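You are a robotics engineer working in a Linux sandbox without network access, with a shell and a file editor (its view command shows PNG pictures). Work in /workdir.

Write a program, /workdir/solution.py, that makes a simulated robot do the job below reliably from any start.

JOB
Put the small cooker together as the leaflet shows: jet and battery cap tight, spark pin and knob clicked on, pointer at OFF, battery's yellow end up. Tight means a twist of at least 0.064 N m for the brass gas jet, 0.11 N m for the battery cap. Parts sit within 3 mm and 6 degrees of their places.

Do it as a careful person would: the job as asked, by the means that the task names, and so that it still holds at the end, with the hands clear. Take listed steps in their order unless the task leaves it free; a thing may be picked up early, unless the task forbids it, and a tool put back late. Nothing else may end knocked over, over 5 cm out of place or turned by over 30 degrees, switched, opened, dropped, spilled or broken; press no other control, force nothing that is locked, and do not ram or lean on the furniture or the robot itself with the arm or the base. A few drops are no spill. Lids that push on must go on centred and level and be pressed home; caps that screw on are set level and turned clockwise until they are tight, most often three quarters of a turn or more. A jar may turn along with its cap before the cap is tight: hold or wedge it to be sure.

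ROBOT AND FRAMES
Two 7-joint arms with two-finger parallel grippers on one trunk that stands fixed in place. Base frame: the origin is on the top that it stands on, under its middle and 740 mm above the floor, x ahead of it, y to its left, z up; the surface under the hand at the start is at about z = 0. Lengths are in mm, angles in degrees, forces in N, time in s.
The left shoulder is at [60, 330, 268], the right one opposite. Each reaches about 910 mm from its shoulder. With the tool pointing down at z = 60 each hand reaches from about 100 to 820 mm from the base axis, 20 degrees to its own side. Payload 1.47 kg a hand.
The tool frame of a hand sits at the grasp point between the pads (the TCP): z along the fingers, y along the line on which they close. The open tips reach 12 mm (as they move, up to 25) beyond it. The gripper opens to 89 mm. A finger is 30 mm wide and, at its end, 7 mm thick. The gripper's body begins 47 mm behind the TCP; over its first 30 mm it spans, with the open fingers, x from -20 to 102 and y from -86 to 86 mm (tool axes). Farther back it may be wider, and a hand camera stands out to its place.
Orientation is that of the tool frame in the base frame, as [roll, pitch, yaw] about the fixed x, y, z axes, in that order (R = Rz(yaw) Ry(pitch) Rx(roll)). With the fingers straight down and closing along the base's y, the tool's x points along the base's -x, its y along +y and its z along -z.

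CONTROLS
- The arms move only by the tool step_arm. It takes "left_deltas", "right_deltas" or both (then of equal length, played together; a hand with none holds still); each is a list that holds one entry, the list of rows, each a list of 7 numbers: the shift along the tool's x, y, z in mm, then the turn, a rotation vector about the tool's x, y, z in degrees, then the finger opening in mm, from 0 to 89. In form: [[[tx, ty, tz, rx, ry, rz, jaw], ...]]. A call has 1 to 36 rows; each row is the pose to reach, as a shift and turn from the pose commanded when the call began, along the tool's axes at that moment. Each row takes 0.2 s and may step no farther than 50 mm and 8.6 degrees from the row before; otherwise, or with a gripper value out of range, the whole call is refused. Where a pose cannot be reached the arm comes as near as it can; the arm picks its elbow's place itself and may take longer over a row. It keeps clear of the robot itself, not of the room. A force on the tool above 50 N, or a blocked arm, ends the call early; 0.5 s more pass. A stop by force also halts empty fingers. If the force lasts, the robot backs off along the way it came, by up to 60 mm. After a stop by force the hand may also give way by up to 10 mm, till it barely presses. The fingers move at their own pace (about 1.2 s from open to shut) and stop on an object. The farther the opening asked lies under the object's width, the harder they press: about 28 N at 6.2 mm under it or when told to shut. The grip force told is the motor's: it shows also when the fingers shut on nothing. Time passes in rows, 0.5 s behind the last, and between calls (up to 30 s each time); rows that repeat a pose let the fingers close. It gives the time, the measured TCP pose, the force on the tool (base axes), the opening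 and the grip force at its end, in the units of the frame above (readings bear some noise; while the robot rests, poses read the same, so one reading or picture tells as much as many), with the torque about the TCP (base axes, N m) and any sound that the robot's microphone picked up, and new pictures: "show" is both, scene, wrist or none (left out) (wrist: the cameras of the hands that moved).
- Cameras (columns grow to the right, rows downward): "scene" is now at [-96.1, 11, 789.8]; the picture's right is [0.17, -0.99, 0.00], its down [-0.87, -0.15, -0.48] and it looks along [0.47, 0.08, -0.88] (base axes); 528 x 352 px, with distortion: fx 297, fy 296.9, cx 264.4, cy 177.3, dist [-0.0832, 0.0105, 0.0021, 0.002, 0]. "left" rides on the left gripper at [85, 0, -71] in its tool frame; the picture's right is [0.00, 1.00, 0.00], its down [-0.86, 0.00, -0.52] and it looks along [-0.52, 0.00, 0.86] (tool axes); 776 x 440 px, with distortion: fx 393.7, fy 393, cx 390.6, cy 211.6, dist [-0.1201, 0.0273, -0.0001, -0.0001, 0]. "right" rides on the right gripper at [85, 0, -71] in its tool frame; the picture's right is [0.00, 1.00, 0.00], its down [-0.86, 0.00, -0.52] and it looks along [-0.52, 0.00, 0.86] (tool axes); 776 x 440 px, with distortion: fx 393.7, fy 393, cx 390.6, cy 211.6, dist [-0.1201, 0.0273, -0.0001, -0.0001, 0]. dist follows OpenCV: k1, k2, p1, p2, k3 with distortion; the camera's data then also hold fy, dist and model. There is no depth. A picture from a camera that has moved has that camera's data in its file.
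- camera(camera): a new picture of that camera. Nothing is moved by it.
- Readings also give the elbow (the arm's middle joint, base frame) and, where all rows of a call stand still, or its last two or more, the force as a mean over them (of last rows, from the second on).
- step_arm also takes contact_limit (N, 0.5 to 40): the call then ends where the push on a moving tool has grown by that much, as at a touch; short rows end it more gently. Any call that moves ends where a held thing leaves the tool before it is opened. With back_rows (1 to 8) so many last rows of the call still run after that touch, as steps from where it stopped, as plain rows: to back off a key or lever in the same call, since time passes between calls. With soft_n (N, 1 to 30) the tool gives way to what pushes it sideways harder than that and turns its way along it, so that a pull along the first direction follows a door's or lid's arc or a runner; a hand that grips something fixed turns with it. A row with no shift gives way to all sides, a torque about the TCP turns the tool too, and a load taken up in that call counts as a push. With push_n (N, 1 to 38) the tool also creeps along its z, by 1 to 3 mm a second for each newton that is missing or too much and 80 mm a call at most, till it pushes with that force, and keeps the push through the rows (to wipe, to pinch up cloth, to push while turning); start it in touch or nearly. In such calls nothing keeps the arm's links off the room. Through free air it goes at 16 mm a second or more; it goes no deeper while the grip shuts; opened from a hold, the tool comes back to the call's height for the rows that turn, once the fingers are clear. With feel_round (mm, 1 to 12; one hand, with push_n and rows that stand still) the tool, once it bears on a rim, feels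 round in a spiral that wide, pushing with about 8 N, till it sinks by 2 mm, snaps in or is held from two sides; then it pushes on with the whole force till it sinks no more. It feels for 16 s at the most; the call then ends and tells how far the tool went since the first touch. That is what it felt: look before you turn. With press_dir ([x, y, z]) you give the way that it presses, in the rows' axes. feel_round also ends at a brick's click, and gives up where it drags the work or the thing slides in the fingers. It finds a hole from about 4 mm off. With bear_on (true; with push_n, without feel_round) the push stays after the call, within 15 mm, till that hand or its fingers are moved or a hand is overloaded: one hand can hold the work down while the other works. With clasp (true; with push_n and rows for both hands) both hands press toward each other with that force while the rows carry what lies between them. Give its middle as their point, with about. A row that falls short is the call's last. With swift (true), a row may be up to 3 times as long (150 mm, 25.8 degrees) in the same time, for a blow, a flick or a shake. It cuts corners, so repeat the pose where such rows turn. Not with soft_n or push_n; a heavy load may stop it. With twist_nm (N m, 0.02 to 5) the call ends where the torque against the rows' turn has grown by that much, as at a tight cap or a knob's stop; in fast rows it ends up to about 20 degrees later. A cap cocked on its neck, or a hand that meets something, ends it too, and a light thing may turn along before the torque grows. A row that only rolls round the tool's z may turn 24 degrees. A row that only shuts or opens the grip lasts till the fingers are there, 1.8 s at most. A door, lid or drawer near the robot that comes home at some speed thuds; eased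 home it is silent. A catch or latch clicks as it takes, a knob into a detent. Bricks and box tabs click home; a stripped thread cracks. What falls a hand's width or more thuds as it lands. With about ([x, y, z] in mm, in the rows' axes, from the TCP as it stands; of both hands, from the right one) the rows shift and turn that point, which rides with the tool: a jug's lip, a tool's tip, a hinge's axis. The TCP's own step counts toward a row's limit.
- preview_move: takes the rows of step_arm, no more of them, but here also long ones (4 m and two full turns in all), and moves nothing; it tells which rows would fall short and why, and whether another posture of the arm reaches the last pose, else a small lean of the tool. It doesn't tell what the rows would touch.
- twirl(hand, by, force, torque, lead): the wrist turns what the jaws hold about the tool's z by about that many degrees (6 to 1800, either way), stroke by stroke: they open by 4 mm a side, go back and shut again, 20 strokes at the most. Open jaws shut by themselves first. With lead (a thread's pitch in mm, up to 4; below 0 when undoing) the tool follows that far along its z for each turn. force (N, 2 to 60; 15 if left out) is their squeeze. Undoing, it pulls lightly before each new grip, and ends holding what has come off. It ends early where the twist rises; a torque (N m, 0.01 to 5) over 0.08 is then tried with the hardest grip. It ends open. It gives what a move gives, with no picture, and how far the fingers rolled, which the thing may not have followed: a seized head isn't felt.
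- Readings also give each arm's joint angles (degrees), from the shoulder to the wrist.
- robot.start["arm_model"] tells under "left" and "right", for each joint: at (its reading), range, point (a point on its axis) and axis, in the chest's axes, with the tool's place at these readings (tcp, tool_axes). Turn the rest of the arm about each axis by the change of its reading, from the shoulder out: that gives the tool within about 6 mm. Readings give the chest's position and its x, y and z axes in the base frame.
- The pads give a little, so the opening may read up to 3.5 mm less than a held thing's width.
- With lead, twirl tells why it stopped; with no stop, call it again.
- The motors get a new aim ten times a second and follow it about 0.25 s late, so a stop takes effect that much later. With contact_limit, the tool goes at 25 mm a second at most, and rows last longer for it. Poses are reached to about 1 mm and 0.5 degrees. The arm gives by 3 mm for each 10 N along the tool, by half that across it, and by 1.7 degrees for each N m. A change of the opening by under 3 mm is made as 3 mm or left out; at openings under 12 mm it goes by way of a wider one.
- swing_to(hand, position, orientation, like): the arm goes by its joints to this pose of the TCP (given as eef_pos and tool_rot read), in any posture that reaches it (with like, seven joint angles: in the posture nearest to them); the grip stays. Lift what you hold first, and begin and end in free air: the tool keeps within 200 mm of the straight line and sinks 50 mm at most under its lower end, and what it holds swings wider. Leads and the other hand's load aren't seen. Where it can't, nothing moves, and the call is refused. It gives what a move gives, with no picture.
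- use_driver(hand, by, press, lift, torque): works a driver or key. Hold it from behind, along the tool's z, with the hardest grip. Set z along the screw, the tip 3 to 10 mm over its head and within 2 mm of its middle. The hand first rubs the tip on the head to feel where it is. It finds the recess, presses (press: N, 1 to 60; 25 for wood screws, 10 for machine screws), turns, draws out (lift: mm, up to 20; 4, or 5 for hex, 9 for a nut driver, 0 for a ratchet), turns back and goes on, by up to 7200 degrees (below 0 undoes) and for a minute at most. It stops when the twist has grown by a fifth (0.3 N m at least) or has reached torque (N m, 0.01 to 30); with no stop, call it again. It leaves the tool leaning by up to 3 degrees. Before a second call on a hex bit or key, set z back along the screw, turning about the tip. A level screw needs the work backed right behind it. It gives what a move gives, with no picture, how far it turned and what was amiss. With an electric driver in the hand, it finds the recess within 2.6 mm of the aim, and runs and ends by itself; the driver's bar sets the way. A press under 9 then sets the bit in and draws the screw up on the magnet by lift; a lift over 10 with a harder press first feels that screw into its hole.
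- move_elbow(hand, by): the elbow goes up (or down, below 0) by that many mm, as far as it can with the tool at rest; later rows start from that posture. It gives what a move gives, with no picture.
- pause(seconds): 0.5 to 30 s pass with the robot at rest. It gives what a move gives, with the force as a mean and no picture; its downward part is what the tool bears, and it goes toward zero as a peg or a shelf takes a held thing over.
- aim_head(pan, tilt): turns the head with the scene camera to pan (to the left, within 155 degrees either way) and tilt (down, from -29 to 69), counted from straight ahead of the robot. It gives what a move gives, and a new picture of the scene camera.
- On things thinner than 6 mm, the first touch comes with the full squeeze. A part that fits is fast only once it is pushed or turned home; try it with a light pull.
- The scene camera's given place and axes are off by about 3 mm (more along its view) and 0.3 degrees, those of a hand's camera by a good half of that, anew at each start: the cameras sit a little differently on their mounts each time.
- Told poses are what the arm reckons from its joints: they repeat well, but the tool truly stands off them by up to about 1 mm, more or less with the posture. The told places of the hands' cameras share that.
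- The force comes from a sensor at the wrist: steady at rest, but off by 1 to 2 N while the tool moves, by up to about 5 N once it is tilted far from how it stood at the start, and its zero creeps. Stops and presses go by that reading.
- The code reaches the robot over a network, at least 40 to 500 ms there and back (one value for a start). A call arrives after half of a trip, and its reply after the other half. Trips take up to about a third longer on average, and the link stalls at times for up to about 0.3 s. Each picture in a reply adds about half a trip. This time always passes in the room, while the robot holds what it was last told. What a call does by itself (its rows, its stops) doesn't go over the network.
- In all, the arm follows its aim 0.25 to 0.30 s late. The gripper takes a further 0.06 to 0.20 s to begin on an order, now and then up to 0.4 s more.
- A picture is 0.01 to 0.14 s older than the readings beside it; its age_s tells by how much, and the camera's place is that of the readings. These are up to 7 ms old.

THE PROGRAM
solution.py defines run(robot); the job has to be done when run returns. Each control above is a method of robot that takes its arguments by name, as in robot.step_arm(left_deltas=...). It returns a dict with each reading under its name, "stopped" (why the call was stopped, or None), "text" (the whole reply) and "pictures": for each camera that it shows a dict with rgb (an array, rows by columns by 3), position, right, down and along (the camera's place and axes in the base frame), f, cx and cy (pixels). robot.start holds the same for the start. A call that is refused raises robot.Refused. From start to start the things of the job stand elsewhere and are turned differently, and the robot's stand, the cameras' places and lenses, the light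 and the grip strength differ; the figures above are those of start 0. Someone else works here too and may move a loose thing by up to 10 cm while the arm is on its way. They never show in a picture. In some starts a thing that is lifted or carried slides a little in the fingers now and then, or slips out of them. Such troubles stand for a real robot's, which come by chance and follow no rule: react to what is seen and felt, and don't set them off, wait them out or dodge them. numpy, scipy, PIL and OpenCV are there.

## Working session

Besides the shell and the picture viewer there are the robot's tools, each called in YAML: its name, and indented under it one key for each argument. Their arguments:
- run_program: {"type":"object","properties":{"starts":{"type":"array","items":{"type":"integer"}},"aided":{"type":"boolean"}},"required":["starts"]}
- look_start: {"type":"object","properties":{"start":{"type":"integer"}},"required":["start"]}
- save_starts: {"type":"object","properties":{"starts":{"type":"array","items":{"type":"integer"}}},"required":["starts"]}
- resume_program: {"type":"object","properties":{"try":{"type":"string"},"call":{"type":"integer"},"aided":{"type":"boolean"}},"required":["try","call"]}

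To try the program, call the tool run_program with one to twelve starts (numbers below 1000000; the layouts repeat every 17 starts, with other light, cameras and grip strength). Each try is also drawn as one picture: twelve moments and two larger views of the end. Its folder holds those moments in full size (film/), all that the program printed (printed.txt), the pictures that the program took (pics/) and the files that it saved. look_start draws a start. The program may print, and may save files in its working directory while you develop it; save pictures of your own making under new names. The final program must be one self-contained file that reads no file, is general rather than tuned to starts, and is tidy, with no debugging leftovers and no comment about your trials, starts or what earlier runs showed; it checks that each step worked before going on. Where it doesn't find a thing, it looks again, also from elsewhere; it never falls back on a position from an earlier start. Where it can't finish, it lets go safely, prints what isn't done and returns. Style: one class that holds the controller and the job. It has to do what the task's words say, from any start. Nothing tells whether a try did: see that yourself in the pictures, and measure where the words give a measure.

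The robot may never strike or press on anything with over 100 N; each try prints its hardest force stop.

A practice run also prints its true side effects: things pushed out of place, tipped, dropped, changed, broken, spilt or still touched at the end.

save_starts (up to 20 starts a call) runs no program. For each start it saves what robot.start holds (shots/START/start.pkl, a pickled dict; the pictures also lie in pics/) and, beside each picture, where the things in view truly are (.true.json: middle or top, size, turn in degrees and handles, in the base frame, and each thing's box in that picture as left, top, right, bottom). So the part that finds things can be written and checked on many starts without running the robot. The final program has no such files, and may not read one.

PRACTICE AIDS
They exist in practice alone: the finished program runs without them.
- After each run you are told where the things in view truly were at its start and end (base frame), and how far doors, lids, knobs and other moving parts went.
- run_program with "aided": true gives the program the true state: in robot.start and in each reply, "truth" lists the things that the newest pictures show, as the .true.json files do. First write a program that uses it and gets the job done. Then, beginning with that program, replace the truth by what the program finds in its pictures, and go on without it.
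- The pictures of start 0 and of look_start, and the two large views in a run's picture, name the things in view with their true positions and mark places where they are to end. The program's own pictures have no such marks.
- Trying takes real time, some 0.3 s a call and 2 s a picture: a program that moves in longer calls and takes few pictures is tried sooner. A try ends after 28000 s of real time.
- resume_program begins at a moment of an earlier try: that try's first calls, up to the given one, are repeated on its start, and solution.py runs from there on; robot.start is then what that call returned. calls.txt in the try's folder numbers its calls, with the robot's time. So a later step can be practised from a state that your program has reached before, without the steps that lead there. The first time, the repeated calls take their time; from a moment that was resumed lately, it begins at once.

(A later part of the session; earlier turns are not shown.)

run_program:
  starts: [2,4,5,7,9,12,14,15]
  aided: true

```text
start 2: the program ran to its end; ended at 940 s after 528 calls; force stops 0; side effects: none; picture: runs/035_start2/film.png
truly, at the start (base frame, mm): small cooker body middle [303.0, 30.0, 45.0], turned -12.0 degrees; burner cup middle [146.0, 473.0, 21.0], turned 136.0 degrees; drip ring middle [408.0, -260.0, 10.0], turned -90.0 degrees; brass flame ring middle [235.0, 361.0, 14.0], turned -80.0 degrees; burner crown middle [247.0, 288.0, 13.0], turned -80.0 degrees; round pot stand middle [376.0, 393.0, 29.0], turned -80.0 degrees; knob collar middle [232.0, -213.0, 9.0], turned 165.0 degrees; ignition battery middle [453.0, -375.0, 29.0], turned -90.0 degrees; brass gas jet middle [313.0, -375.0, 14.0], turned 90.0 degrees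; spark pin middle [383.0, -375.0, 26.0], turned 90.0 degrees; flame knob middle [238.0, -297.0, 18.0], turned -106.0 degrees; battery cap middle [248.0, -375.0, 17.0], turned 90.0 degrees; fittings tray middle [353.0, -290.0, 9.0], turned -90.0 degrees; leaflet middle [627.0, 60.0, 133.0], turned -91.0 degrees; burner tray middle [332.0, 386.0, 7.0], turned -80.0 degrees
truly, at the end (base frame, mm): small cooker body middle [303.0, 29.0, 45.0], turned -12.0 degrees; burner cup middle [246.0, 42.0, 71.0], turned -104.0 degrees; drip ring middle [410.0, -261.0, 10.0], turned -90.0 degrees; brass flame ring middle [235.0, 361.0, 14.0], turned -80.0 degrees; burner crown middle [247.0, 288.0, 13.0], turned -80.0 degrees; round pot stand middle [376.0, 393.0, 29.0], turned -80.0 degrees; knob collar middle [234.0, -215.0, 9.0], turned 165.0 degrees; ignition battery middle [402.0, -380.0, 11.0], turned -32.0 degrees; brass gas jet middle [246.0, 41.0, 66.0], turned 63.0 degrees; spark pin middle [402.0, -348.0, 10.0], turned 145.0 degrees; flame knob middle [241.0, -298.0, 18.0], turned -106.0 degrees; battery cap middle [395.0, 66.0, 83.0], turned 76.0 degrees; burner tray middle [332.0, 386.0, 7.0], turned -80.0 degrees; fittings tray middle [356.0, -291.0, 9.0], turned -90.0 degrees
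jet tries 3 felt 0
FAILED the spark pin would not go into its place
spark pin tries 7 felt 0
burner cup tries 3 felt 0
FAILED the battery would not go into its place
battery tries 10 felt 0
battery cap tries 2 felt 0
done 5 calls 528 real 1499

start 4: the program ran to its end; ended at 1021 s after 478 calls; force stops 0; side effects: pressed on wallx- with the arm or base; picture: runs/035_start4/film.png
truly, at the start (base frame, mm): small cooker body middle [320.0, 66.0, 45.0], turned -93.0 degrees; burner cup middle [84.0, 458.0, 21.0], turned -104.0 degrees; drip ring middle [408.0, -210.0, 10.0], turned -90.0 degrees; brass flame ring middle [255.0, 412.0, 14.0], turned 26.0 degrees; burner crown middle [253.0, 308.0, 13.0], turned -90.0 degrees; round pot stand middle [398.0, 390.0, 29.0], turned -90.0 degrees; knob collar middle [289.0, -166.0, 9.0], turned -113.0 degrees; ignition battery middle [453.0, -325.0, 29.0], turned -90.0 degrees; brass gas jet middle [313.0, -325.0, 14.0], turned 90.0 degrees; spark pin middle [383.0, -325.0, 26.0], turned 90.0 degrees; flame knob middle [268.0, -250.0, 18.0], turned -40.0 degrees; battery cap middle [248.0, -325.0, 17.0], turned 90.0 degrees; leaflet middle [621.0, 118.0, 133.0], turned -91.0 degrees; fittings tray middle [353.0, -240.0, 9.0], turned -90.0 degrees; burner tray middle [353.0, 390.0, 7.0], turned -90.0 degrees
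truly, at the end (base frame, mm): small cooker body middle [320.0, 66.0, 45.0], turned -93.0 degrees; burner cup middle [323.0, 123.0, 71.0], turned 59.0 degrees; drip ring middle [408.0, -210.0, 10.0], turned -90.0 degrees; brass flame ring middle [255.0, 412.0, 14.0], turned 26.0 degrees; burner crown middle [253.0, 308.0, 13.0], turned -90.0 degrees; round pot stand middle [398.0, 390.0, 29.0], turned -90.0 degrees; knob collar middle [289.0, -166.0, 9.0], turned -113.0 degrees; brass gas jet middle [281.0, -275.0, 13.0], turned -28.0 degrees; spark pin middle [360.0, 122.0, 72.0], turned -163.0 degrees; flame knob middle [266.0, -247.0, 18.0], turned -41.0 degrees; battery cap middle [371.0, -19.0, 83.0], turned 151.0 degrees; burner tray middle [353.0, 390.0, 7.0], turned -90.0 degrees; fittings tray middle [353.0, -240.0, 9.0], turned -90.0 degrees
FAILED the jet is not to be found
jet tries 2 felt 0
spark pin tries 2 felt 9
burner cup tries 3 felt 0
battery tries 4 felt 0
battery cap tries 2 felt 0
done 5 calls 478 real 1622

start 5: the program ran to its end; ended at 1230 s after 568 calls; force stops 0; side effects: none; picture: runs/035_start5/film.png
truly, at the start (base frame, mm): small cooker body middle [312.0, 97.0, 45.0], turned -15.0 degrees; burner cup middle [124.0, 553.0, 21.0], turned -43.0 degrees; drip ring middle [387.0, -180.0, 10.0], turned -85.0 degrees; brass flame ring middle [253.0, 432.0, 14.0], turned -90.0 degrees; burner crown middle [253.0, 358.0, 13.0], turned -90.0 degrees; round pot stand middle [398.0, 440.0, 29.0], turned -90.0 degrees; knob collar middle [222.0, -142.0, 9.0], turned 87.0 degrees; ignition battery middle [442.0, -291.0, 29.0], turned -85.0 degrees; brass gas jet middle [302.0, -303.0, 14.0], turned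 95.0 degrees; spark pin middle [372.0, -297.0, 26.0], turned 95.0 degrees; flame knob middle [254.0, -255.0, 18.0], turned 13.0 degrees; battery cap middle [238.0, -309.0, 17.0], turned 95.0 degrees; fittings tray middle [335.0, -215.0, 9.0], turned -85.0 degrees; leaflet middle [628.0, 145.0, 133.0], turned -91.0 degrees; burner tray middle [353.0, 440.0, 7.0], turned -90.0 degrees
truly, at the end (base frame, mm): small cooker body middle [312.0, 97.0, 45.0], turned -16.0 degrees; burner cup middle [257.0, 112.0, 71.0], turned -119.0 degrees; drip ring middle [388.0, -181.0, 10.0], turned -85.0 degrees; brass flame ring middle [253.0, 432.0, 14.0], turned -90.0 degrees; burner crown middle [253.0, 358.0, 13.0], turned -90.0 degrees; round pot stand middle [398.0, 440.0, 29.0], turned -90.0 degrees; knob collar middle [223.0, -143.0, 9.0], turned 88.0 degrees; ignition battery middle [400.0, -293.0, 11.0], turned 165.0 degrees; brass gas jet middle [257.0, 112.0, 66.0], turned 15.0 degrees; spark pin middle [375.0, -308.0, 10.0], turned 141.0 degrees; flame knob middle [253.0, -254.0, 18.0], turned 17.0 degrees; battery cap middle [406.0, 127.0, 83.0], turned 80.0 degrees; burner tray middle [353.0, 440.0, 7.0], turned -90.0 degrees; fittings tray middle [336.0, -216.0, 9.0], turned -85.0 degrees; leaflet middle [628.0, 145.0, 133.0], turned -91.0 degrees
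jet tries 4 felt 0
FAILED the spark pin would not go into its place
spark pin tries 10 felt 0
burner cup tries 3 felt 0
FAILED the battery would not go into its place
battery tries 10 felt 0
battery cap tries 2 felt 0
done 5 calls 568 real 1888

start 7: the program ran to its end; ended at 933 s after 489 calls; force stops 0; side effects: pressed on wallx- with the arm or base; picture: runs/035_start7/film.png
truly, at the start (base frame, mm): small cooker body middle [261.0, 97.0, 45.0], turned -173.0 degrees; burner cup middle [155.0, 509.0, 21.0], turned 98.0 degrees; drip ring middle [402.0, -216.0, 10.0], turned -96.0 degrees; brass flame ring middle [253.0, 382.0, 14.0], turned -90.0 degrees; burner crown middle [253.0, 308.0, 13.0], turned -90.0 degrees; round pot stand middle [398.0, 390.0, 29.0], turned -90.0 degrees; knob collar middle [236.0, -148.0, 9.0], turned 135.0 degrees; ignition battery middle [435.0, -335.0, 29.0], turned -96.0 degrees; spark pin middle [366.0, -328.0, 26.0], turned 84.0 degrees; flame knob middle [260.0, -229.0, 18.0], turned -30.0 degrees; battery cap middle [232.0, -315.0, 17.0], turned 84.0 degrees; fittings tray middle [345.0, -241.0, 9.0], turned -96.0 degrees; leaflet middle [618.0, 85.0, 133.0], turned -90.0 degrees; burner tray middle [353.0, 390.0, 7.0], turned -90.0 degrees
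truly, at the end (base frame, mm): small cooker body middle [261.0, 97.0, 45.0], turned -173.0 degrees; burner cup middle [319.0, 104.0, 71.0], turned -94.0 degrees; drip ring middle [402.0, -214.0, 10.0], turned -95.0 degrees; brass flame ring middle [253.0, 382.0, 14.0], turned -90.0 degrees; burner crown middle [253.0, 308.0, 13.0], turned -90.0 degrees; round pot stand middle [398.0, 390.0, 29.0], turned -90.0 degrees; knob collar middle [236.0, -147.0, 9.0], turned 135.0 degrees; ignition battery middle [457.0, -351.0, 11.0], turned -88.0 degrees; brass gas jet middle [318.0, 104.0, 66.0], turned 82.0 degrees; spark pin middle [323.0, 67.0, 72.0], turned 29.0 degrees; flame knob middle [260.0, -228.0, 18.0], turned -30.0 degrees; battery cap middle [186.0, 32.0, 83.0], turned 174.0 degrees; burner tray middle [353.0, 390.0, 7.0], turned -90.0 degrees; fittings tray middle [345.0, -239.0, 9.0], turned -95.0 degrees; leaflet middle [618.0, 85.0, 133.0], turned -90.0 degrees
jet tries 3 felt 0
spark pin tries 3 felt 0
burner cup tries 3 felt 0
FAILED the battery would not go into its place
battery cap tries 2 felt 0
done 5 calls 489 real 1526

start 9: the program ran to its end; ended at 6774 s after 4870 calls; force stops 0; side effects: none; picture: runs/035_start9/film.png
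truly, at the start (base frame, mm): small cooker body middle [307.0, 177.0, 45.0], turned -7.0 degrees; burner cup middle [62.0, 579.0, 21.0], turned -17.0 degrees; drip ring middle [387.0, -126.0, 10.0], turned -104.0 degrees; brass flame ring middle [106.0, 497.0, 10.0], turned -90.0 degrees; burner crown middle [253.0, 408.0, 13.0], turned -90.0 degrees; round pot stand middle [398.0, 490.0, 29.0], turned -90.0 degrees; knob collar middle [244.0, -54.0, 9.0], turned -149.0 degrees; ignition battery middle [402.0, -249.0, 29.0], turned -104.0 degrees; flame knob middle [251.0, -136.0, 18.0], turned -54.0 degrees; battery cap middle [204.0, -199.0, 17.0], turned 76.0 degrees; burner tray middle [353.0, 490.0, 7.0], turned -90.0 degrees; fittings tray middle [326.0, -142.0, 9.0], turned -104.0 degrees; leaflet middle [619.0, 225.0, 133.0], turned -90.0 degrees
truly, at the end (base frame, mm): small cooker body middle [308.0, 183.0, 45.0], turned -9.0 degrees; burner cup middle [59.0, 584.0, 21.0], turned -109.0 degrees; drip ring middle [387.0, -126.0, 10.0], turned -104.0 degrees; brass flame ring middle [106.0, 497.0, 10.0], turned -90.0 degrees; round pot stand middle [398.0, 490.0, 29.0], turned -90.0 degrees; knob collar middle [244.0, -53.0, 9.0], turned -149.0 degrees; ignition battery middle [398.0, 225.0, 65.0], turned -93.0 degrees; brass gas jet middle [251.0, 192.0, 66.0], turned 81.0 degrees; spark pin middle [261.0, 216.0, 72.0], turned 95.0 degrees; flame knob middle [251.0, -136.0, 18.0], turned -54.0 degrees; battery cap middle [398.0, 225.0, 83.0], turned 51.0 degrees; burner tray middle [353.0, 490.0, 7.0], turned -90.0 degrees; fittings tray middle [326.0, -142.0, 9.0], turned -104.0 degrees; leaflet middle [619.0, 225.0, 133.0], turned -90.0 degrees
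jet tries 2 felt 0
slid spark pin [2.7 0.8 0.7] 22
slid spark pin [ 4.   1.  -0.4] 7
FAILED the spark pin would not go into its place
spark pin tries 2 felt 72
slid burner cup [0.3 0.5 2.3] 4
slid burner cup [-0.4  0.5  1.9] 3
slid burner cup [-1.1 -0.1  4.3] 6
slid burner cup [-1.3 -0.6  2.9] 4
slid burner cup [-0.4  0.2  2.2] 3
slid burner cup [-0.9  0.   2.1] 3
slid burner cup [-0.1 -0.3  2.3] 3
slid burner cup [-0.8 -0.3  1.4] 3
slid burner cup [-0.2  0.2  2.1] 4
slid burner cup [0.  0.3 2. ] 4
slid burner cup [-0.6 -0.3  3.1] 8
slid burner cup [-1.6 -0.6  3.4] 9
slid burner cup [-1.7  0.3  1.2] 5
FAILED the burner cup would not go into its place
burner cup tries 12 felt 3885
battery tries 3 felt 0
slid battery cap [ 0.7 -0.9  1.4] 3
slid battery cap [ 0.3 -0.3  1.7] 5
battery cap tries 2 felt 0
done 5 calls 4870 real 10170

start 12: the program ran to its end; ended at 1318 s after 539 calls; force stops 0; side effects: pressed on wallx- with the arm or base; picture: runs/035_start12/film.png
truly, at the start (base frame, mm): small cooker body middle [248.0, 85.0, 45.0], turned -171.0 degrees; burner cup middle [113.0, 455.0, 21.0], turned -172.0 degrees; drip ring middle [358.0, -210.0, 10.0], turned -90.0 degrees; brass flame ring middle [197.0, 398.0, 14.0], turned -90.0 degrees; round pot stand middle [342.0, 405.0, 29.0], turned -90.0 degrees; knob collar middle [182.0, -160.0, 9.0], turned 24.0 degrees; ignition battery middle [403.0, -325.0, 29.0], turned -90.0 degrees; brass gas jet middle [263.0, -325.0, 14.0], turned 90.0 degrees; spark pin middle [333.0, -325.0, 26.0], turned 90.0 degrees; flame knob middle [218.0, -250.0, 18.0], turned -40.0 degrees; battery cap middle [198.0, -325.0, 17.0], turned 90.0 degrees; fittings tray middle [303.0, -240.0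, 9.0], turned -90.0 degrees; leaflet middle [571.0, 72.0, 133.0], turned -92.0 degrees; burner tray middle [297.0, 405.0, 7.0], turned -90.0 degrees
truly, at the end (base frame, mm): small cooker body middle [248.0, 85.0, 45.0], turned -171.0 degrees; burner cup middle [152.0, 497.0, 30.0], turned 127.0 degrees; drip ring middle [357.0, -214.0, 10.0], turned -90.0 degrees; brass flame ring middle [197.0, 398.0, 14.0], turned -90.0 degrees; burner crown middle [197.0, 324.0, 13.0], turned -90.0 degrees; round pot stand middle [342.0, 405.0, 29.0], turned -90.0 degrees; knob collar middle [181.0, -163.0, 9.0], turned 23.0 degrees; ignition battery middle [400.0, -338.0, 35.0], turned -96.0 degrees; brass gas jet middle [305.0, 94.0, 66.0], turned 69.0 degrees; spark pin middle [319.0, -358.0, 10.0], turned -94.0 degrees; flame knob middle [217.0, -252.0, 18.0], turned -40.0 degrees; battery cap middle [175.0, 18.0, 83.0], turned 103.0 degrees; burner tray middle [297.0, 405.0, 7.0], turned -90.0 degrees; fittings tray middle [302.0, -244.0, 9.0], turned -90.0 degrees; leaflet middle [571.0, 72.0, 133.0], turned -92.0 degrees
jet tries 2 felt 0
FAILED the spark pin would not go into its place
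spark pin tries 7 felt 0
FAILED the burner cup is not to be found
FAILED the battery is not to be found
battery cap tries 2 felt 0
done 5 calls 539 real 1935

start 14: the program ran to its end; ended at 1153 s after 528 calls; force stops 0; side effects: none; picture: runs/035_start14/film.png
truly, at the start (base frame, mm): small cooker body middle [357.0, 166.0, 45.0], turned 97.0 degrees; burner cup middle [85.0, 641.0, 21.0], turned 64.0 degrees; drip ring middle [408.0, -126.0, 10.0], turned -90.0 degrees; brass flame ring middle [62.0, 506.0, 10.0], turned -178.0 degrees; round pot stand middle [398.0, 490.0, 29.0], turned -90.0 degrees; knob collar middle [289.0, -90.0, 9.0], turned 48.0 degrees; ignition battery middle [454.0, -241.0, 29.0], turned -90.0 degrees; spark pin middle [384.0, -242.0, 26.0], turned 90.0 degrees; flame knob middle [231.0, -178.0, 18.0], turned 108.0 degrees; battery cap middle [249.0, -242.0, 17.0], turned 90.0 degrees; leaflet middle [626.0, 173.0, 133.0], turned -89.0 degrees; burner tray middle [353.0, 490.0, 7.0], turned -90.0 degrees; fittings tray middle [353.0, -157.0, 9.0], turned -90.0 degrees
truly, at the end (base frame, mm): small cooker body middle [357.0, 166.0, 45.0], turned 97.0 degrees; burner cup middle [365.0, 109.0, 71.0], turned -76.0 degrees; drip ring middle [407.0, -125.0, 10.0], turned -90.0 degrees; brass flame ring middle [62.0, 506.0, 10.0], turned -178.0 degrees; burner crown middle [253.0, 408.0, 13.0], turned -90.0 degrees; round pot stand middle [398.0, 490.0, 29.0], turned -90.0 degrees; knob collar middle [289.0, -90.0, 9.0], turned 48.0 degrees; ignition battery middle [80.0, -160.0, 7.0], turned -123.0 degrees; flame knob middle [231.0, -178.0, 18.0], turned 108.0 degrees; battery cap middle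 [293.0, 242.0, 83.0], turned 58.0 degrees; burner tray middle [353.0, 490.0, 7.0], turned -90.0 degrees; fittings tray middle [353.0, -157.0, 9.0], turned -90.0 degrees; leaflet middle [626.0, 173.0, 133.0], turned -89.0 degrees
jet tries 3 felt 0
spark pin tries 3 felt 19
burner cup tries 2 felt 0
FAILED the battery would not go into its place
battery tries 3 felt 0
slid battery cap [0.4 0.2 2. ] 4
slid battery cap [ 0.5 -0.1  1. ] 4
battery cap tries 2 felt 0
done 5 calls 528 real 1854

start 15: the program ran to its end; ended at 1005 s after 499 calls; force stops 1, the hardest at 50 N; side effects: pressed on wallx- with the arm or base; picture: runs/035_start15/film.png
truly, at the start (base frame, mm): small cooker body middle [277.0, 29.0, 45.0], turned -179.0 degrees; burner cup middle [142.0, 420.0, 21.0], turned -5.0 degrees; drip ring middle [419.0, -249.0, 10.0], turned -93.0 degrees; brass flame ring middle [261.0, 464.0, 14.0], turned 67.0 degrees; burner crown middle [253.0, 308.0, 13.0], turned -90.0 degrees; round pot stand middle [398.0, 390.0, 29.0], turned -90.0 degrees; knob collar middle [281.0, -200.0, 9.0], turned -93.0 degrees; ignition battery middle [458.0, -366.0, 29.0], turned -93.0 degrees; brass gas jet middle [318.0, -359.0, 14.0], turned 87.0 degrees; spark pin middle [388.0, -362.0, 26.0], turned 87.0 degrees; flame knob middle [249.0, -263.0, 18.0], turned 173.0 degrees; battery cap middle [253.0, -356.0, 17.0], turned 87.0 degrees; fittings tray middle [362.0, -276.0, 9.0], turned -93.0 degrees; leaflet middle [624.0, 100.0, 133.0], turned -92.0 degrees; burner tray middle [353.0, 390.0, 7.0], turned -90.0 degrees
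truly, at the end (base frame, mm): small cooker body middle [277.0, 29.0, 45.0], turned -178.0 degrees; burner cup middle [334.0, 30.0, 71.0], turned 76.0 degrees; drip ring middle [419.0, -248.0, 10.0], turned -93.0 degrees; brass flame ring middle [261.0, 464.0, 14.0], turned 67.0 degrees; burner crown middle [253.0, 308.0, 13.0], turned -90.0 degrees; round pot stand middle [398.0, 390.0, 29.0], turned -90.0 degrees; knob collar middle [281.0, -199.0, 9.0], turned -93.0 degrees; ignition battery middle [195.0, -28.0, 65.0], turned 22.0 degrees; brass gas jet middle [334.0, 30.0, 66.0], turned -140.0 degrees; spark pin middle [388.0, -362.0, 26.0], turned 87.0 degrees; flame knob middle [249.0, -263.0, 18.0], turned 173.0 degrees; battery cap middle [196.0, -29.0, 83.0], turned 108.0 degrees; burner tray middle [353.0, 390.0, 7.0], turned -90.0 degrees; fittings tray middle [363.0, -275.0, 9.0], turned -93.0 degrees; leaflet middle [624.0, 100.0, 133.0], turned -92.0 degrees
jet tries 3 felt 0
FAILED the spark pin would not go into its place
burner cup tries 3 felt 0
battery tries 3 felt 44
battery cap tries 2 felt 0
done 5 calls 499 real 1579
```

```bash
cd /workdir/dev; grep -h "  table" ../runs/035*/log.txt; grep -n "STOP" ../runs/035_start{4,7,12,15}/log.txt | grep -v "contact_limit\|twist" | cut -c1-220 | head -20; for s in 4 7 12 15; do echo == $s; grep "  plan\|TOPPLE\|FAILED\|  grip\|  home" ../runs/035_start$s/log.txt | sed 's/  */ /g; s/ m 0.8//; s/to \[[^]]*\]//; s/\[[^]]*\]//g' | cut -c1-60 | uniq -c | tr '\n' ';' | sed 's/  */ /g; s/; 1 /;/g'; echo; done
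```

```text
  table -578 749.0431200599141 475.3639483124226
  table -476 847.6012883270489 523.9836136016625
  table -577.7316731904143 745.2848249059322 541.7585587813371
  table -626.9357816199467 697.8896417543929 524.3492539242101
  table -578 746.0196639869307 523.617890309436
  table -526 799.4923051738641 523.3241160690616
  table -578 746.4742882072904 526.1749086788418
  table -476 847.9473519154759 523.9631729208436
../runs/035_start4/log.txt:620:   #438 t893 r step_ [ 241.2 -330.9   86.4] yaw-165 tilt2 F [ 0.3  0.1 -0.6] Tz0.00 w32.1  STOP earm on something outside); the commanded pose is now the measured one   
../runs/035_start4/log.txt:622:   #440 t897 r step_ [ 238.  -334.1   87. ] yaw-165 tilt1 F [ 0.5  0.4 -0.1] Tz0.00 w51.3  STOP earm on something outside); the commanded pose is now the measured one   
../runs/035_start4/log.txt:623:   #441 t898 r step_ [ 237.  -333.7   86.7] yaw-165 tilt1 F [ 0.4 -0.1 -0.3] Tz0.00 w51.3  STOP earm on something outside); the commanded pose is now the measured one   
../runs/035_start4/log.txt:625:   #443 t901 r step_ [ 233.9 -337.8   86.6] yaw-166 tilt2 F [ 0.4  0.3 -0.3] Tz0.00 w41.1  STOP earm on something outside); the commanded pose is now the measured one   
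../runs/035_start4/log.txt:626:   #444 t903 r step_ [ 232.2 -338.7   90.1] yaw-166 tilt2 F [0.6 0.2 0.1] Tz-0.01 w41.1  STOP earm on something outside); the commanded pose is now the measured one   
../runs/035_start7/log.txt:624:   #447 t814 r step_ [ 215.1 -323.2   67.4] yaw179 tilt6 F [-0.4  0.6  0. ] Tz0.00 w32.8  STOP earm on something outside); the commanded pose is now the measured one   
../runs/035_start7/log.txt:626:   #449 t816 r step_ [ 212.7 -325.9   66. ] yaw179 tilt6 F [0.  0.1 0.2] Tz0.00 w51.7  STOP earm on something outside); the commanded pose is now the measured one   
../runs/035_start7/log.txt:627:   #450 t819 r step_ [ 208.9 -333.3   64. ] yaw178 tilt8 F [0.3 0.2 0.3] Tz0.00 w51.7  STOP earm on something outside); the commanded pose is now the measured one   
../runs/035_start7/log.txt:629:   #452 t823 r step_ [ 205.3 -335.2   62.5] yaw177 tilt9 F [ 0.   0.3 -0.2] Tz0.01 w41.6  STOP earm on something outside); the commanded pose is now the measured one   
../runs/035_start7/log.txt:630:   #453 t824 r step_ [ 203.5 -336.2   61.9] yaw177 tilt9 F [0.4 0.5 0. ] Tz0.00 w41.6  STOP earm on something outside); the commanded pose is now the measured one   
../runs/035_start12/log.txt:107:   #83 t171 r step_ [ 268.8 -326.6   70.3] yaw-179 tilt0 F [ 0.5 -0.2 -0.4] Tz0.00 w14.8  STOP earm on something outside); the commanded pose is now the measured one   
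../runs/035_start12/log.txt:109:   #85 t176 r step_ [ 266.8 -326.7   98.4] yaw-180 tilt1 F [ 0.6 -0.4  0.1] Tz0.00 w34.0  STOP earm on something outside); the commanded pose is now the measured one   
../runs/035_start12/log.txt:113:   #89 t183 r step_ [ 273.1 -328.4  163.4] yaw180 tilt0 F [ 0.3 -0.6  0. ] Tz-0.01 w24.0  STOP earm on something outside); the commanded pose is now the measured one   
../runs/035_start12/log.txt:731:   #493 t1180 r step_ [ 188.4 -338.5   81.7] yaw179 tilt9 F [ 0.9 -0.9  0. ] Tz-0.03 w32.8  STOP earm on something outside); the commanded pose is now the measured one   
../runs/035_start12/log.txt:732:   #494 t1181 r step_ [ 186.6 -340.9   80.6] yaw179 tilt9 F [0.9 0.1 0.3] Tz0.00 w52.0  STOP earm on something outside); the commanded pose is now the measured one   
../runs/035_start12/log.txt:733:   #495 t1182 r step_ [ 184.9 -340.7   79.7] yaw178 tilt10 F [ 0.5 -0.2  0.1] Tz-0.02 w52.0  STOP earm on something outside); the commanded pose is now the measured one   
../runs/035_start12/log.txt:734:   #496 t1184 r step_ [ 183.5 -339.8   78.5] yaw178 tilt10 F [ 0.9 -0.4  0.6] Tz-0.02 w52.0  STOP earm on something outside); the commanded pose is now the measured one   
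../runs/035_start12/log.txt:736:   #498 t1187 r step_ [ 180.1 -342.3   77.7] yaw177 tilt11 F [ 0.9 -0.1  0.6] Tz-0.01 w40.8  STOP earm on something outside); the commanded pose is now the measured one   
../runs/035_start12/log.txt:737:   #499 t1188 r step_ [ 178.3 -346.5   77. ] yaw177 tilt12 F [ 0.6 -0.2  0.4] Tz-0.02 w40.8  STOP earm on something outside); the commanded pose is now the measured one   
../runs/035_start15/log.txt:143:   #106 t206 r step_ [ 307.9 -354.4   42.9] yaw90 tilt0 F [ 0.2 -0.1  0.1] Tz0.00 w0.0 {'push_n': 3} STOP s are from after the stop); the commanded pose is now the measured one   
== 4
 1 plan jet right lean 0 cost 165 0.7s;grip jet True;TOPPLE jet;plan jet left lean 0 cost 214 0.5s;grip jet False;FAILED the jet is not to be found;plan spark pin right lean 0 cost 382 0.1s;grip spark pin True;TOPPLE spark pin;plan spark pin right lean 0 cost 367 0.1s;grip spark pin True;home spark pin True 0.53 err yaw-0.0 truetilt 0;plan burner cup left lean 22 cost 632 0.5s;grip burner cup True;TOPPLE burner cup;plan burner cup lies left lean 0 cost 431 0.0s;grip burner cup True;plan burner cup left lean 0 cost 85 0.5s;grip burner cup True;home burner cup True 0.83 err yaw0.0 truetilt 0;plan battery right lean 0 cost 152 0.4s;grip battery True;TOPPLE battery; 2 plan battery lies None 0.0s;plan battery lies m 0.3 None 0.1s;plan battery lies m 0.3 right lean 0 cost 198 0.1s;grip battery True;plan battery lies m 0.3 right lean 0 cost 158 0.1s;grip battery True;plan battery m 0.3 right lean 0 cost 142 0.8s;grip battery True;home battery True 0.70 err yaw-0.0 truetilt 0;plan battery cap right lean 12 cost 313 1.1s;grip battery cap True;TOPPLE battery cap;plan battery cap right lean 12 cost 296 1.0s;grip battery cap True;home battery cap True 0.58 err yaw0.0 truetilt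 0;
== 7
 1 plan jet right lean 0 cost 173 1.4s;grip jet True;TOPPLE jet;plan jet lies right lean 0 cost 581 0.1s;grip jet True;plan jet left lean 0 cost 133 0.7s;grip jet True;home jet True 0.63 err yaw-0.7 truetilt 0;plan spark pin right lean 0 cost 324 0.1s;grip spark pin True;TOPPLE spark pin;plan spark pin lies right lean 0 cost 153 0.1s;grip spark pin True;plan spark pin left lean 0 cost 305 0.1s;grip spark pin True;home spark pin True 0.62 err yaw0.0 truetilt 0;plan burner cup left lean 12 cost 408 0.4s;grip burner cup True;TOPPLE burner cup;plan burner cup lies left lean 0 cost 102 0.1s;grip burner cup True;plan burner cup left lean 0 cost 94 0.6s;grip burner cup True;home burner cup True 0.82 err yaw-0.0 truetilt 0;plan battery right lean 0 cost 162 0.4s;grip battery True;TOPPLE battery; 2 plan battery lies None 0.0s; 20 plan battery lies m 0.3 None 0.0s;FAILED the battery would not go into its place;plan battery cap right lean 12 cost 347 0.8s;grip battery cap True;TOPPLE battery cap;plan battery cap right lean 22 cost 501 0.7s;grip battery cap True;home battery cap True 0.65 err yaw-0.0 truetilt 0;
== 12
 1 plan jet right lean 0 cost 380 1.0s;grip jet True;TOPPLE jet;plan jet right lean 12 cost 430 0.9s;grip jet True;home jet True 0.64 err yaw-3.4 truetilt 0;plan spark pin right lean 0 cost 322 0.1s;grip spark pin True;TOPPLE spark pin; 2 plan spark pin lies None 0.0s;plan spark pin lies m 0.3 right lean 0 cost 229 0.1s;grip spark pin False;plan spark pin lies m 1.8 right lean 0 cost 216 0.1s;grip spark pin True;plan spark pin lies m 1.8 right lean 0 cost 219 0.1s;grip spark pin False;plan spark pin lies m 1.8 right lean 0 cost 966 0.1s;grip spark pin False;plan spark pin m 1.8 left lean 0 cost 313 0.1s;grip spark pin False;plan spark pin m 1.8 left lean 0 cost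 463 0.1s;grip spark pin False; 2 plan spark pin m 1.8 None 0.1s; 6 plan spark pin m 0.3 None 0.1s;FAILED the spark pin would not go into its place;plan burner cup left lean 22 cost 622 0.6s;grip burner cup True;TOPPLE burner cup;FAILED the burner cup is not to be found;plan battery right lean 0 cost 160 0.4s;grip battery False;FAILED the battery is not to be found;plan battery cap right lean 22 cost 516 0.7s;grip battery cap True;TOPPLE battery cap;plan battery cap right lean 22 cost 571 0.7s;grip battery cap True;home battery cap True 0.53 err yaw0.0 truetilt 0;
== 15
 1 plan jet right lean 0 cost 87 0.4s;grip jet True;TOPPLE jet; 2 plan jet lies None 0.0s; 2 plan jet lies m 0.3 None 0.0s;plan jet lies m 0.3 right lean 0 cost 384 0.1s;grip jet True;plan jet m 0.3 left lean 0 cost 135 0.7s;grip jet True;home jet True 0.66 err yaw-2.0 truetilt 0;plan spark pin right lean 0 cost 368 0.1s;grip spark pin False; 2 plan spark pin None 0.1s; 20 plan spark pin m 0.3 None 0.1s;FAILED the spark pin would not go into its place;plan burner cup left lean 22 cost 633 0.5s;grip burner cup True;TOPPLE burner cup;plan burner cup lies left lean 0 cost 572 0.1s;grip burner cup True;plan burner cup left lean 0 cost 134 0.6s;grip burner cup True;home burner cup True 0.82 err yaw-0.0 truetilt 0;plan battery right lean 0 cost 158 0.4s;grip battery True;TOPPLE battery; 2 plan battery lies None 0.0s; 8 plan battery lies m 0.3 None 0.0s;plan battery lies m 0.3 right lean 0 cost 448 0.1s;grip battery True;plan battery m 0.3 left lean 0 cost 149 0.8s;grip battery True;home battery True 0.27 err yaw0.0 truetilt 0;plan battery cap right lean 12 cost 314 0.9s;grip battery cap True;TOPPLE battery cap;plan battery cap right lean 12 cost 320 0.9s;grip battery cap True;home battery cap True 0.66 err yaw0.0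 truetilt 0;
```

```bash
cd /workdir/dev; c() { sed 's/ommanded pose now lies.*got//; s/truetilt/tt/; s/  */ /g; s/yaw-\?0\.0 //g; s/tilt0\.0 //; s/tilt0 //; s/.contact_limit.: /cl/; s/step_ //; s/\[ /[/g; s/; the commanded.*//' | cut -c1-${1:-140}; }; sed -n '606,621p' ../runs/035_start4/log.txt | grep -v "look\|see" | c; echo; sed -n '96,108p' ../runs/035_start12/log.txt | grep -v "look\|see" | c; echo;  sed -n '112,175p' ../runs/035_start15/log.txt | grep -v look | c; grep -h "^43[78]\|^ *43[78] " ../runs/035_start4/calls.txt | cut -c1-400
```

```text
 #429 t878 r [274. -318.4 179.3] yaw-165 tilt12 F [0.4 0.1 -0.2] Tz0.01 w50.1 
 #431 t881 r [254. -323.5 85.5] yaw-165 tilt12 F [0.3 0.1 -0.3] Tz0.01 w42.0 
 #433 t885 r [245.4 -325.5 42.2] yaw-165 tilt12 F [0.4 0.2 -0.6] Tz0.01 w42.0 {cl6} 
 #435 t888 r [245.5 -325.5 42.2] yaw-165 tilt12 F [0.5 0.3 -0.3] Tz0.01 w32.1 
 grip battery cap True
 TOPPLE battery cap
 #436 t890 r [245.7 -325.8 57.9] yaw-165 tilt12 F [0.3 0. -0.3] Tz0.00 w32.1 
 #437 t891 r [245.4 -325.7 83.6] yaw-165 tilt12 F [0.5 -0.1 -0.2] Tz0.00 w32.1 
 #438 t893 r [241.2 -330.9 86.4] yaw-165 tilt2 F [0.3 0.1 -0.6] Tz0.00 w32.1 STOP earm on something outside)
 #439 t895 r [241.1 -330.7 86.2] yaw-165 tilt2 F [0.9 0.2 -0.5] Tz0.00 w51.3 

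 #76 t158 r [273.3 -326. 87.1] yaw177 F [0.5 -0.2 0.2] Tz0.00 w24.0 
 #78 t162 r [272.9 -325.8 31.7] yaw-180 F [0.3 -0.2 0. ] Tz0.00 w24.0 {cl6} 
 #80 t165 r [273. -325.8 31.8] yaw-180 F [0.6 -0.4 0. ] Tz0.00 w14.8 
 grip jet True
 TOPPLE jet
 #81 t167 r [273. -325.3 48.6] yaw-180 F [0.4 -0.5 -0.2] Tz0.00 w14.8 
 #82 t168 r [272.6 -325.5 73.7] yaw-180 F [0.2 -0.6 -0.4] Tz0.00 w14.8 
 #83 t171 r [268.8 -326.6 70.3] yaw-179 F [0.5 -0.2 -0.4] Tz0.00 w14.8 STOP earm on something outside)
 #84 t173 r [268.7 -326.5 70.3] yaw-179 F [0.6 0. -0.2] Tz0.00 w34.0 

 TOPPLE jet
 #86 t170 r [317.3 -358.6 47.8] yaw57 F [0. 0.2 -0.3] Tz0.00 w15.0 
 #87 t171 r [318. -358. 75.3] yaw57 F [0.1 -0.1 0.1] Tz0.01 w15.0 
 #88 t173 r [318.2 -357.9 75.5] yaw57 tilt35 F [0. 0.1 0.3] Tz0.02 w15.0 
 #89 t175 r [318.1 -357.8 75.3] yaw57 tilt35 F [-0.1 0.2 0.5] Tz0.03 w34.0 
 #90 t176 r [318.1 -358.9 105.7] yaw57 tilt35 F [-0.5 0.1 0.1] Tz0.05 w34.0 
 #91 t178 r [317.9 -358.9 106. ] yaw57 F [0.3 -0.1 -0.1] Tz0.00 w34.0 
 #92 t179 r [318. -358.9 105.9] yaw57 F [0.4 -0.3 0. ] Tz0.00 w24.1 
 #93 t181 r [317.9 -358.5 126. ] yaw57 F [0.3 -0.2 0.1] Tz0.00 w24.1 
 #94 t182 r [317.5 -358.2 189.8] yaw57 F [0.4 0.4 -0.2] Tz0.01 w24.1 
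 #95 t184 r [317.5 -358.2 189.7] yaw57 F [0.4 0.3 -0.1] Tz0.00 w88.7 
 see jet 0.05 False [316.6 -359.1 4. ] yaw28.1 LYING [294.0, -371.0, 11.0] yaw 162.0 tilt 90 [96]
 see jet 0.40 False [295.8 -363.5 4. ] yaw73.8 LYING [294.0, -371.0, 11.0] yaw 162.0 tilt 90 [96]
 see jet 0.35 False [292.9 -367. 4. ] yaw4.0 LYING [294.0, -371.0, 11.0] yaw 162.0 tilt 90 [96]
 see jet 0.32 False [293.6 -375.7 4. ] yaw49.3 LYING [294.0, -371.0, 11.0] yaw 162.0 tilt 90 [96]
 see jet 0.18 False [297.3 -373.9 4. ] yaw-31.9 LYING [294.0, -371.0, 11.0] yaw 162.0 tilt 90 [96]
 see jet 0.15 False [290.5 -372.8 4. ] yaw-137.1 LYING [294.0, -371.0, 11.0] yaw 162.0 tilt 90 [96]
 see jet 0.03 False [383.7 -365.8 4. ] yaw51.8 LYING [294.0, -371.0, 11.0] yaw 162.0 tilt 90 [96]
 #97 t187 r swing [331.5 -297.2 173.5] yaw25 tilt31 F [-0.1 -0.2 0.4] Tz0.00 w88.7 [-4 -9 16 135 -5 84 168]
 #98 t188 r [331.6 -297.4 173.5] yaw25 tilt31 F [-0.2 -0.2 0.4] Tz0.00 w88.7 
 #100 t191 r swing [411.1 -386.6 173.6] yaw25 tilt31 F [-0.4 -0.2 0.1] Tz0.01 w88.7 [2 4 -2 121 -13 83 159]
 #101 t193 r [411.3 -387.3 173.4] yaw25 tilt31 F [-0.1 -0.1 0.1] Tz0.01 w88.7 
 see jet 0.58 True [293.8 -370.2 4.3] yaw-108.6 LYING [294.0, -371.0, 11.0] yaw 162.0 tilt 90 [99, 102]
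 plan jet lies m 0.8 to [406. -51.2 78.8] None 0.0s
 plan jet lies m 0.8 to [300. -300. 4.] None 0.0s
 #103 t198 r swing [294.3 -370.3 173.7] yaw90 F [0.1 0.1 0. ] Tz0.00 w88.7 [-9 -47 -1 164 -1 63 81]
 #104 t200 r [293.7 -370.4 93.7] yaw90 F [0.2 0.1 0.1] Tz0.01 w0.0 
 #105 t204 r [293.5 -369.9 43.1] yaw90 F [0.1 -0.1 1.1] Tz0.00 w0.0 {cl3} STOP 
 #106 t206 r [307.9 -354.4 42.9] yaw90 F [0.2 -0.1 0.1] Tz0.00 w0.0 {'push_n': 3} STOP s are from after the stop)
 #107 t208 r [308.2 -354.9 63.2] yaw90 F [0.4 -0.1 0.1] Tz0.00 w0.0 
 #108 t210 r [308. -354.4 190.3] yaw90 F [0.1 0.1 0. ] Tz0.00 w0.0 
 #109 t212 r [308.1 -354.4 190.2] yaw90 F [0.1 0.2 0.1] Tz0.00 w88.7 
 see jet 0.19 False [303. -361.2 4.1] yaw-3.3 LYING [296.0, -369.0, 11.0] yaw 168.0 tilt 90 [110]
 see jet 0.32 False [298.2 -375.2 3.9] yaw23.5 LYING [296.0, -369.0, 11.0] yaw 168.0 tilt 90 [110]
 see jet 0.30 False [298.9 -365.8 3.9] yaw-12.5 LYING [296.0, -369.0, 11.0] yaw 168.0 tilt 90 [110]
 see jet 0.29 False [296.4 -365.7 4.1] yaw42.2 LYING [296.0, -369.0, 11.0] yaw 168.0 tilt 90 [110]
 see jet 0.18 False [293.7 -369.7 4.1] yaw-144.1 LYING [296.0, -369.0, 11.0] yaw 168.0 tilt 90 [110]
 see jet 0.10 False [300.4 -373.4 3.9] yaw21.9 LYING [296.0, -369.0, 11.0] yaw 168.0 tilt 90 [110]
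 see jet 0.03 False [383.5 -364.6 3.9] yaw28.0 LYING [296.0, -369.0, 11.0] yaw 168.0 tilt 90 [110]
 #111 t216 r swing [325.1 -291. 172.9] yaw25 tilt31 F [-0.1 0. 0.4] Tz0.01 w88.7 [14 -9 0 136 -6 84 171]
 #112 t217 r [325. -291.3 173. ] yaw25 tilt31 F [-0.2 0. 0.3] Tz0.02 w88.7 
 #114 t219 r swing [404.6 -381.1 173.4] yaw25 tilt31 F [-0.2 0.3 0.4] Tz0.04 w88.7 [7 3 -7 122 -12 83 159]
 #115 t221 r [404.5 -381.2 173.4] yaw25 tilt31 F [-0.2 0.1 0.4] Tz0.02 w88.7 
 see jet 0.59 True [296.5 -369.1 3.8] yaw-101.1 LYING [296.0, -369.0, 11.0] yaw 168.0 tilt 90 [113, 116]
 plan jet lies m 0.3 to [406. -51.2 78.8] None 0.0s
 plan jet lies m 0.3 to [300. -300. 4.] None 0.0s
 #117 t227 r swing [296.9 -369.2 173. ] yaw90 F [0.1 0.3 -0.1] Tz0.00 w88.7 [-9 -46 0 164 -1 63 81]
 #118 t228 r [296.5 -369.1 92.8] yaw90 F [0.5 -0.1 0.2] Tz0.01 w4.8 
 #119 t233 r [296.7 -369.2 43. ] yaw90 F [-0.2 0.1 0.7] Tz0.00 w0.0 {cl3} STOP 
 #120 t235 r [314.1 -351.3 40.3] yaw90 F [0.5 0. 0.3] Tz0.00 w0.0 {'push_n': 3} 
 #121 t237 r [314.1 -351.5 60.8] yaw90 F [0.2 0.3 0.2] Tz0.00 w0.0 
 #122 t238 r [314. -351.6 190.7] yaw90 F [0.5 0.2 0.2] Tz0.00 w0.0 
 #123 t241 r [314.1 -351.6 190.6] yaw90 F [0.5 0.3 0.2] Tz0.01 w88.4 
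 see jet 0.06 False [312.8 -352.4 4. ] yaw-103.4 LYING [298.0, -368.0, 11.0] yaw 170.0 tilt 90 [124]
 see jet 0.37 False [299.5 -369.1 3.9] yaw-0.7 LYING [298.0, -368.0, 11.0] yaw 170.0 tilt 90 [124]
 see jet 0.36 False [298.2 -363.6 4.1] yaw81.2 LYING [298.0, -368.0, 11.0] yaw 170.0 tilt 90 [124]
 see jet 0.35 False [300.2 -373.9 4. ] yaw-8.8 LYING [298.0, -368.0, 11.0] yaw 170.0 tilt 90 [124]
437 905.3 s camera
438 908.9 s swing_to
```

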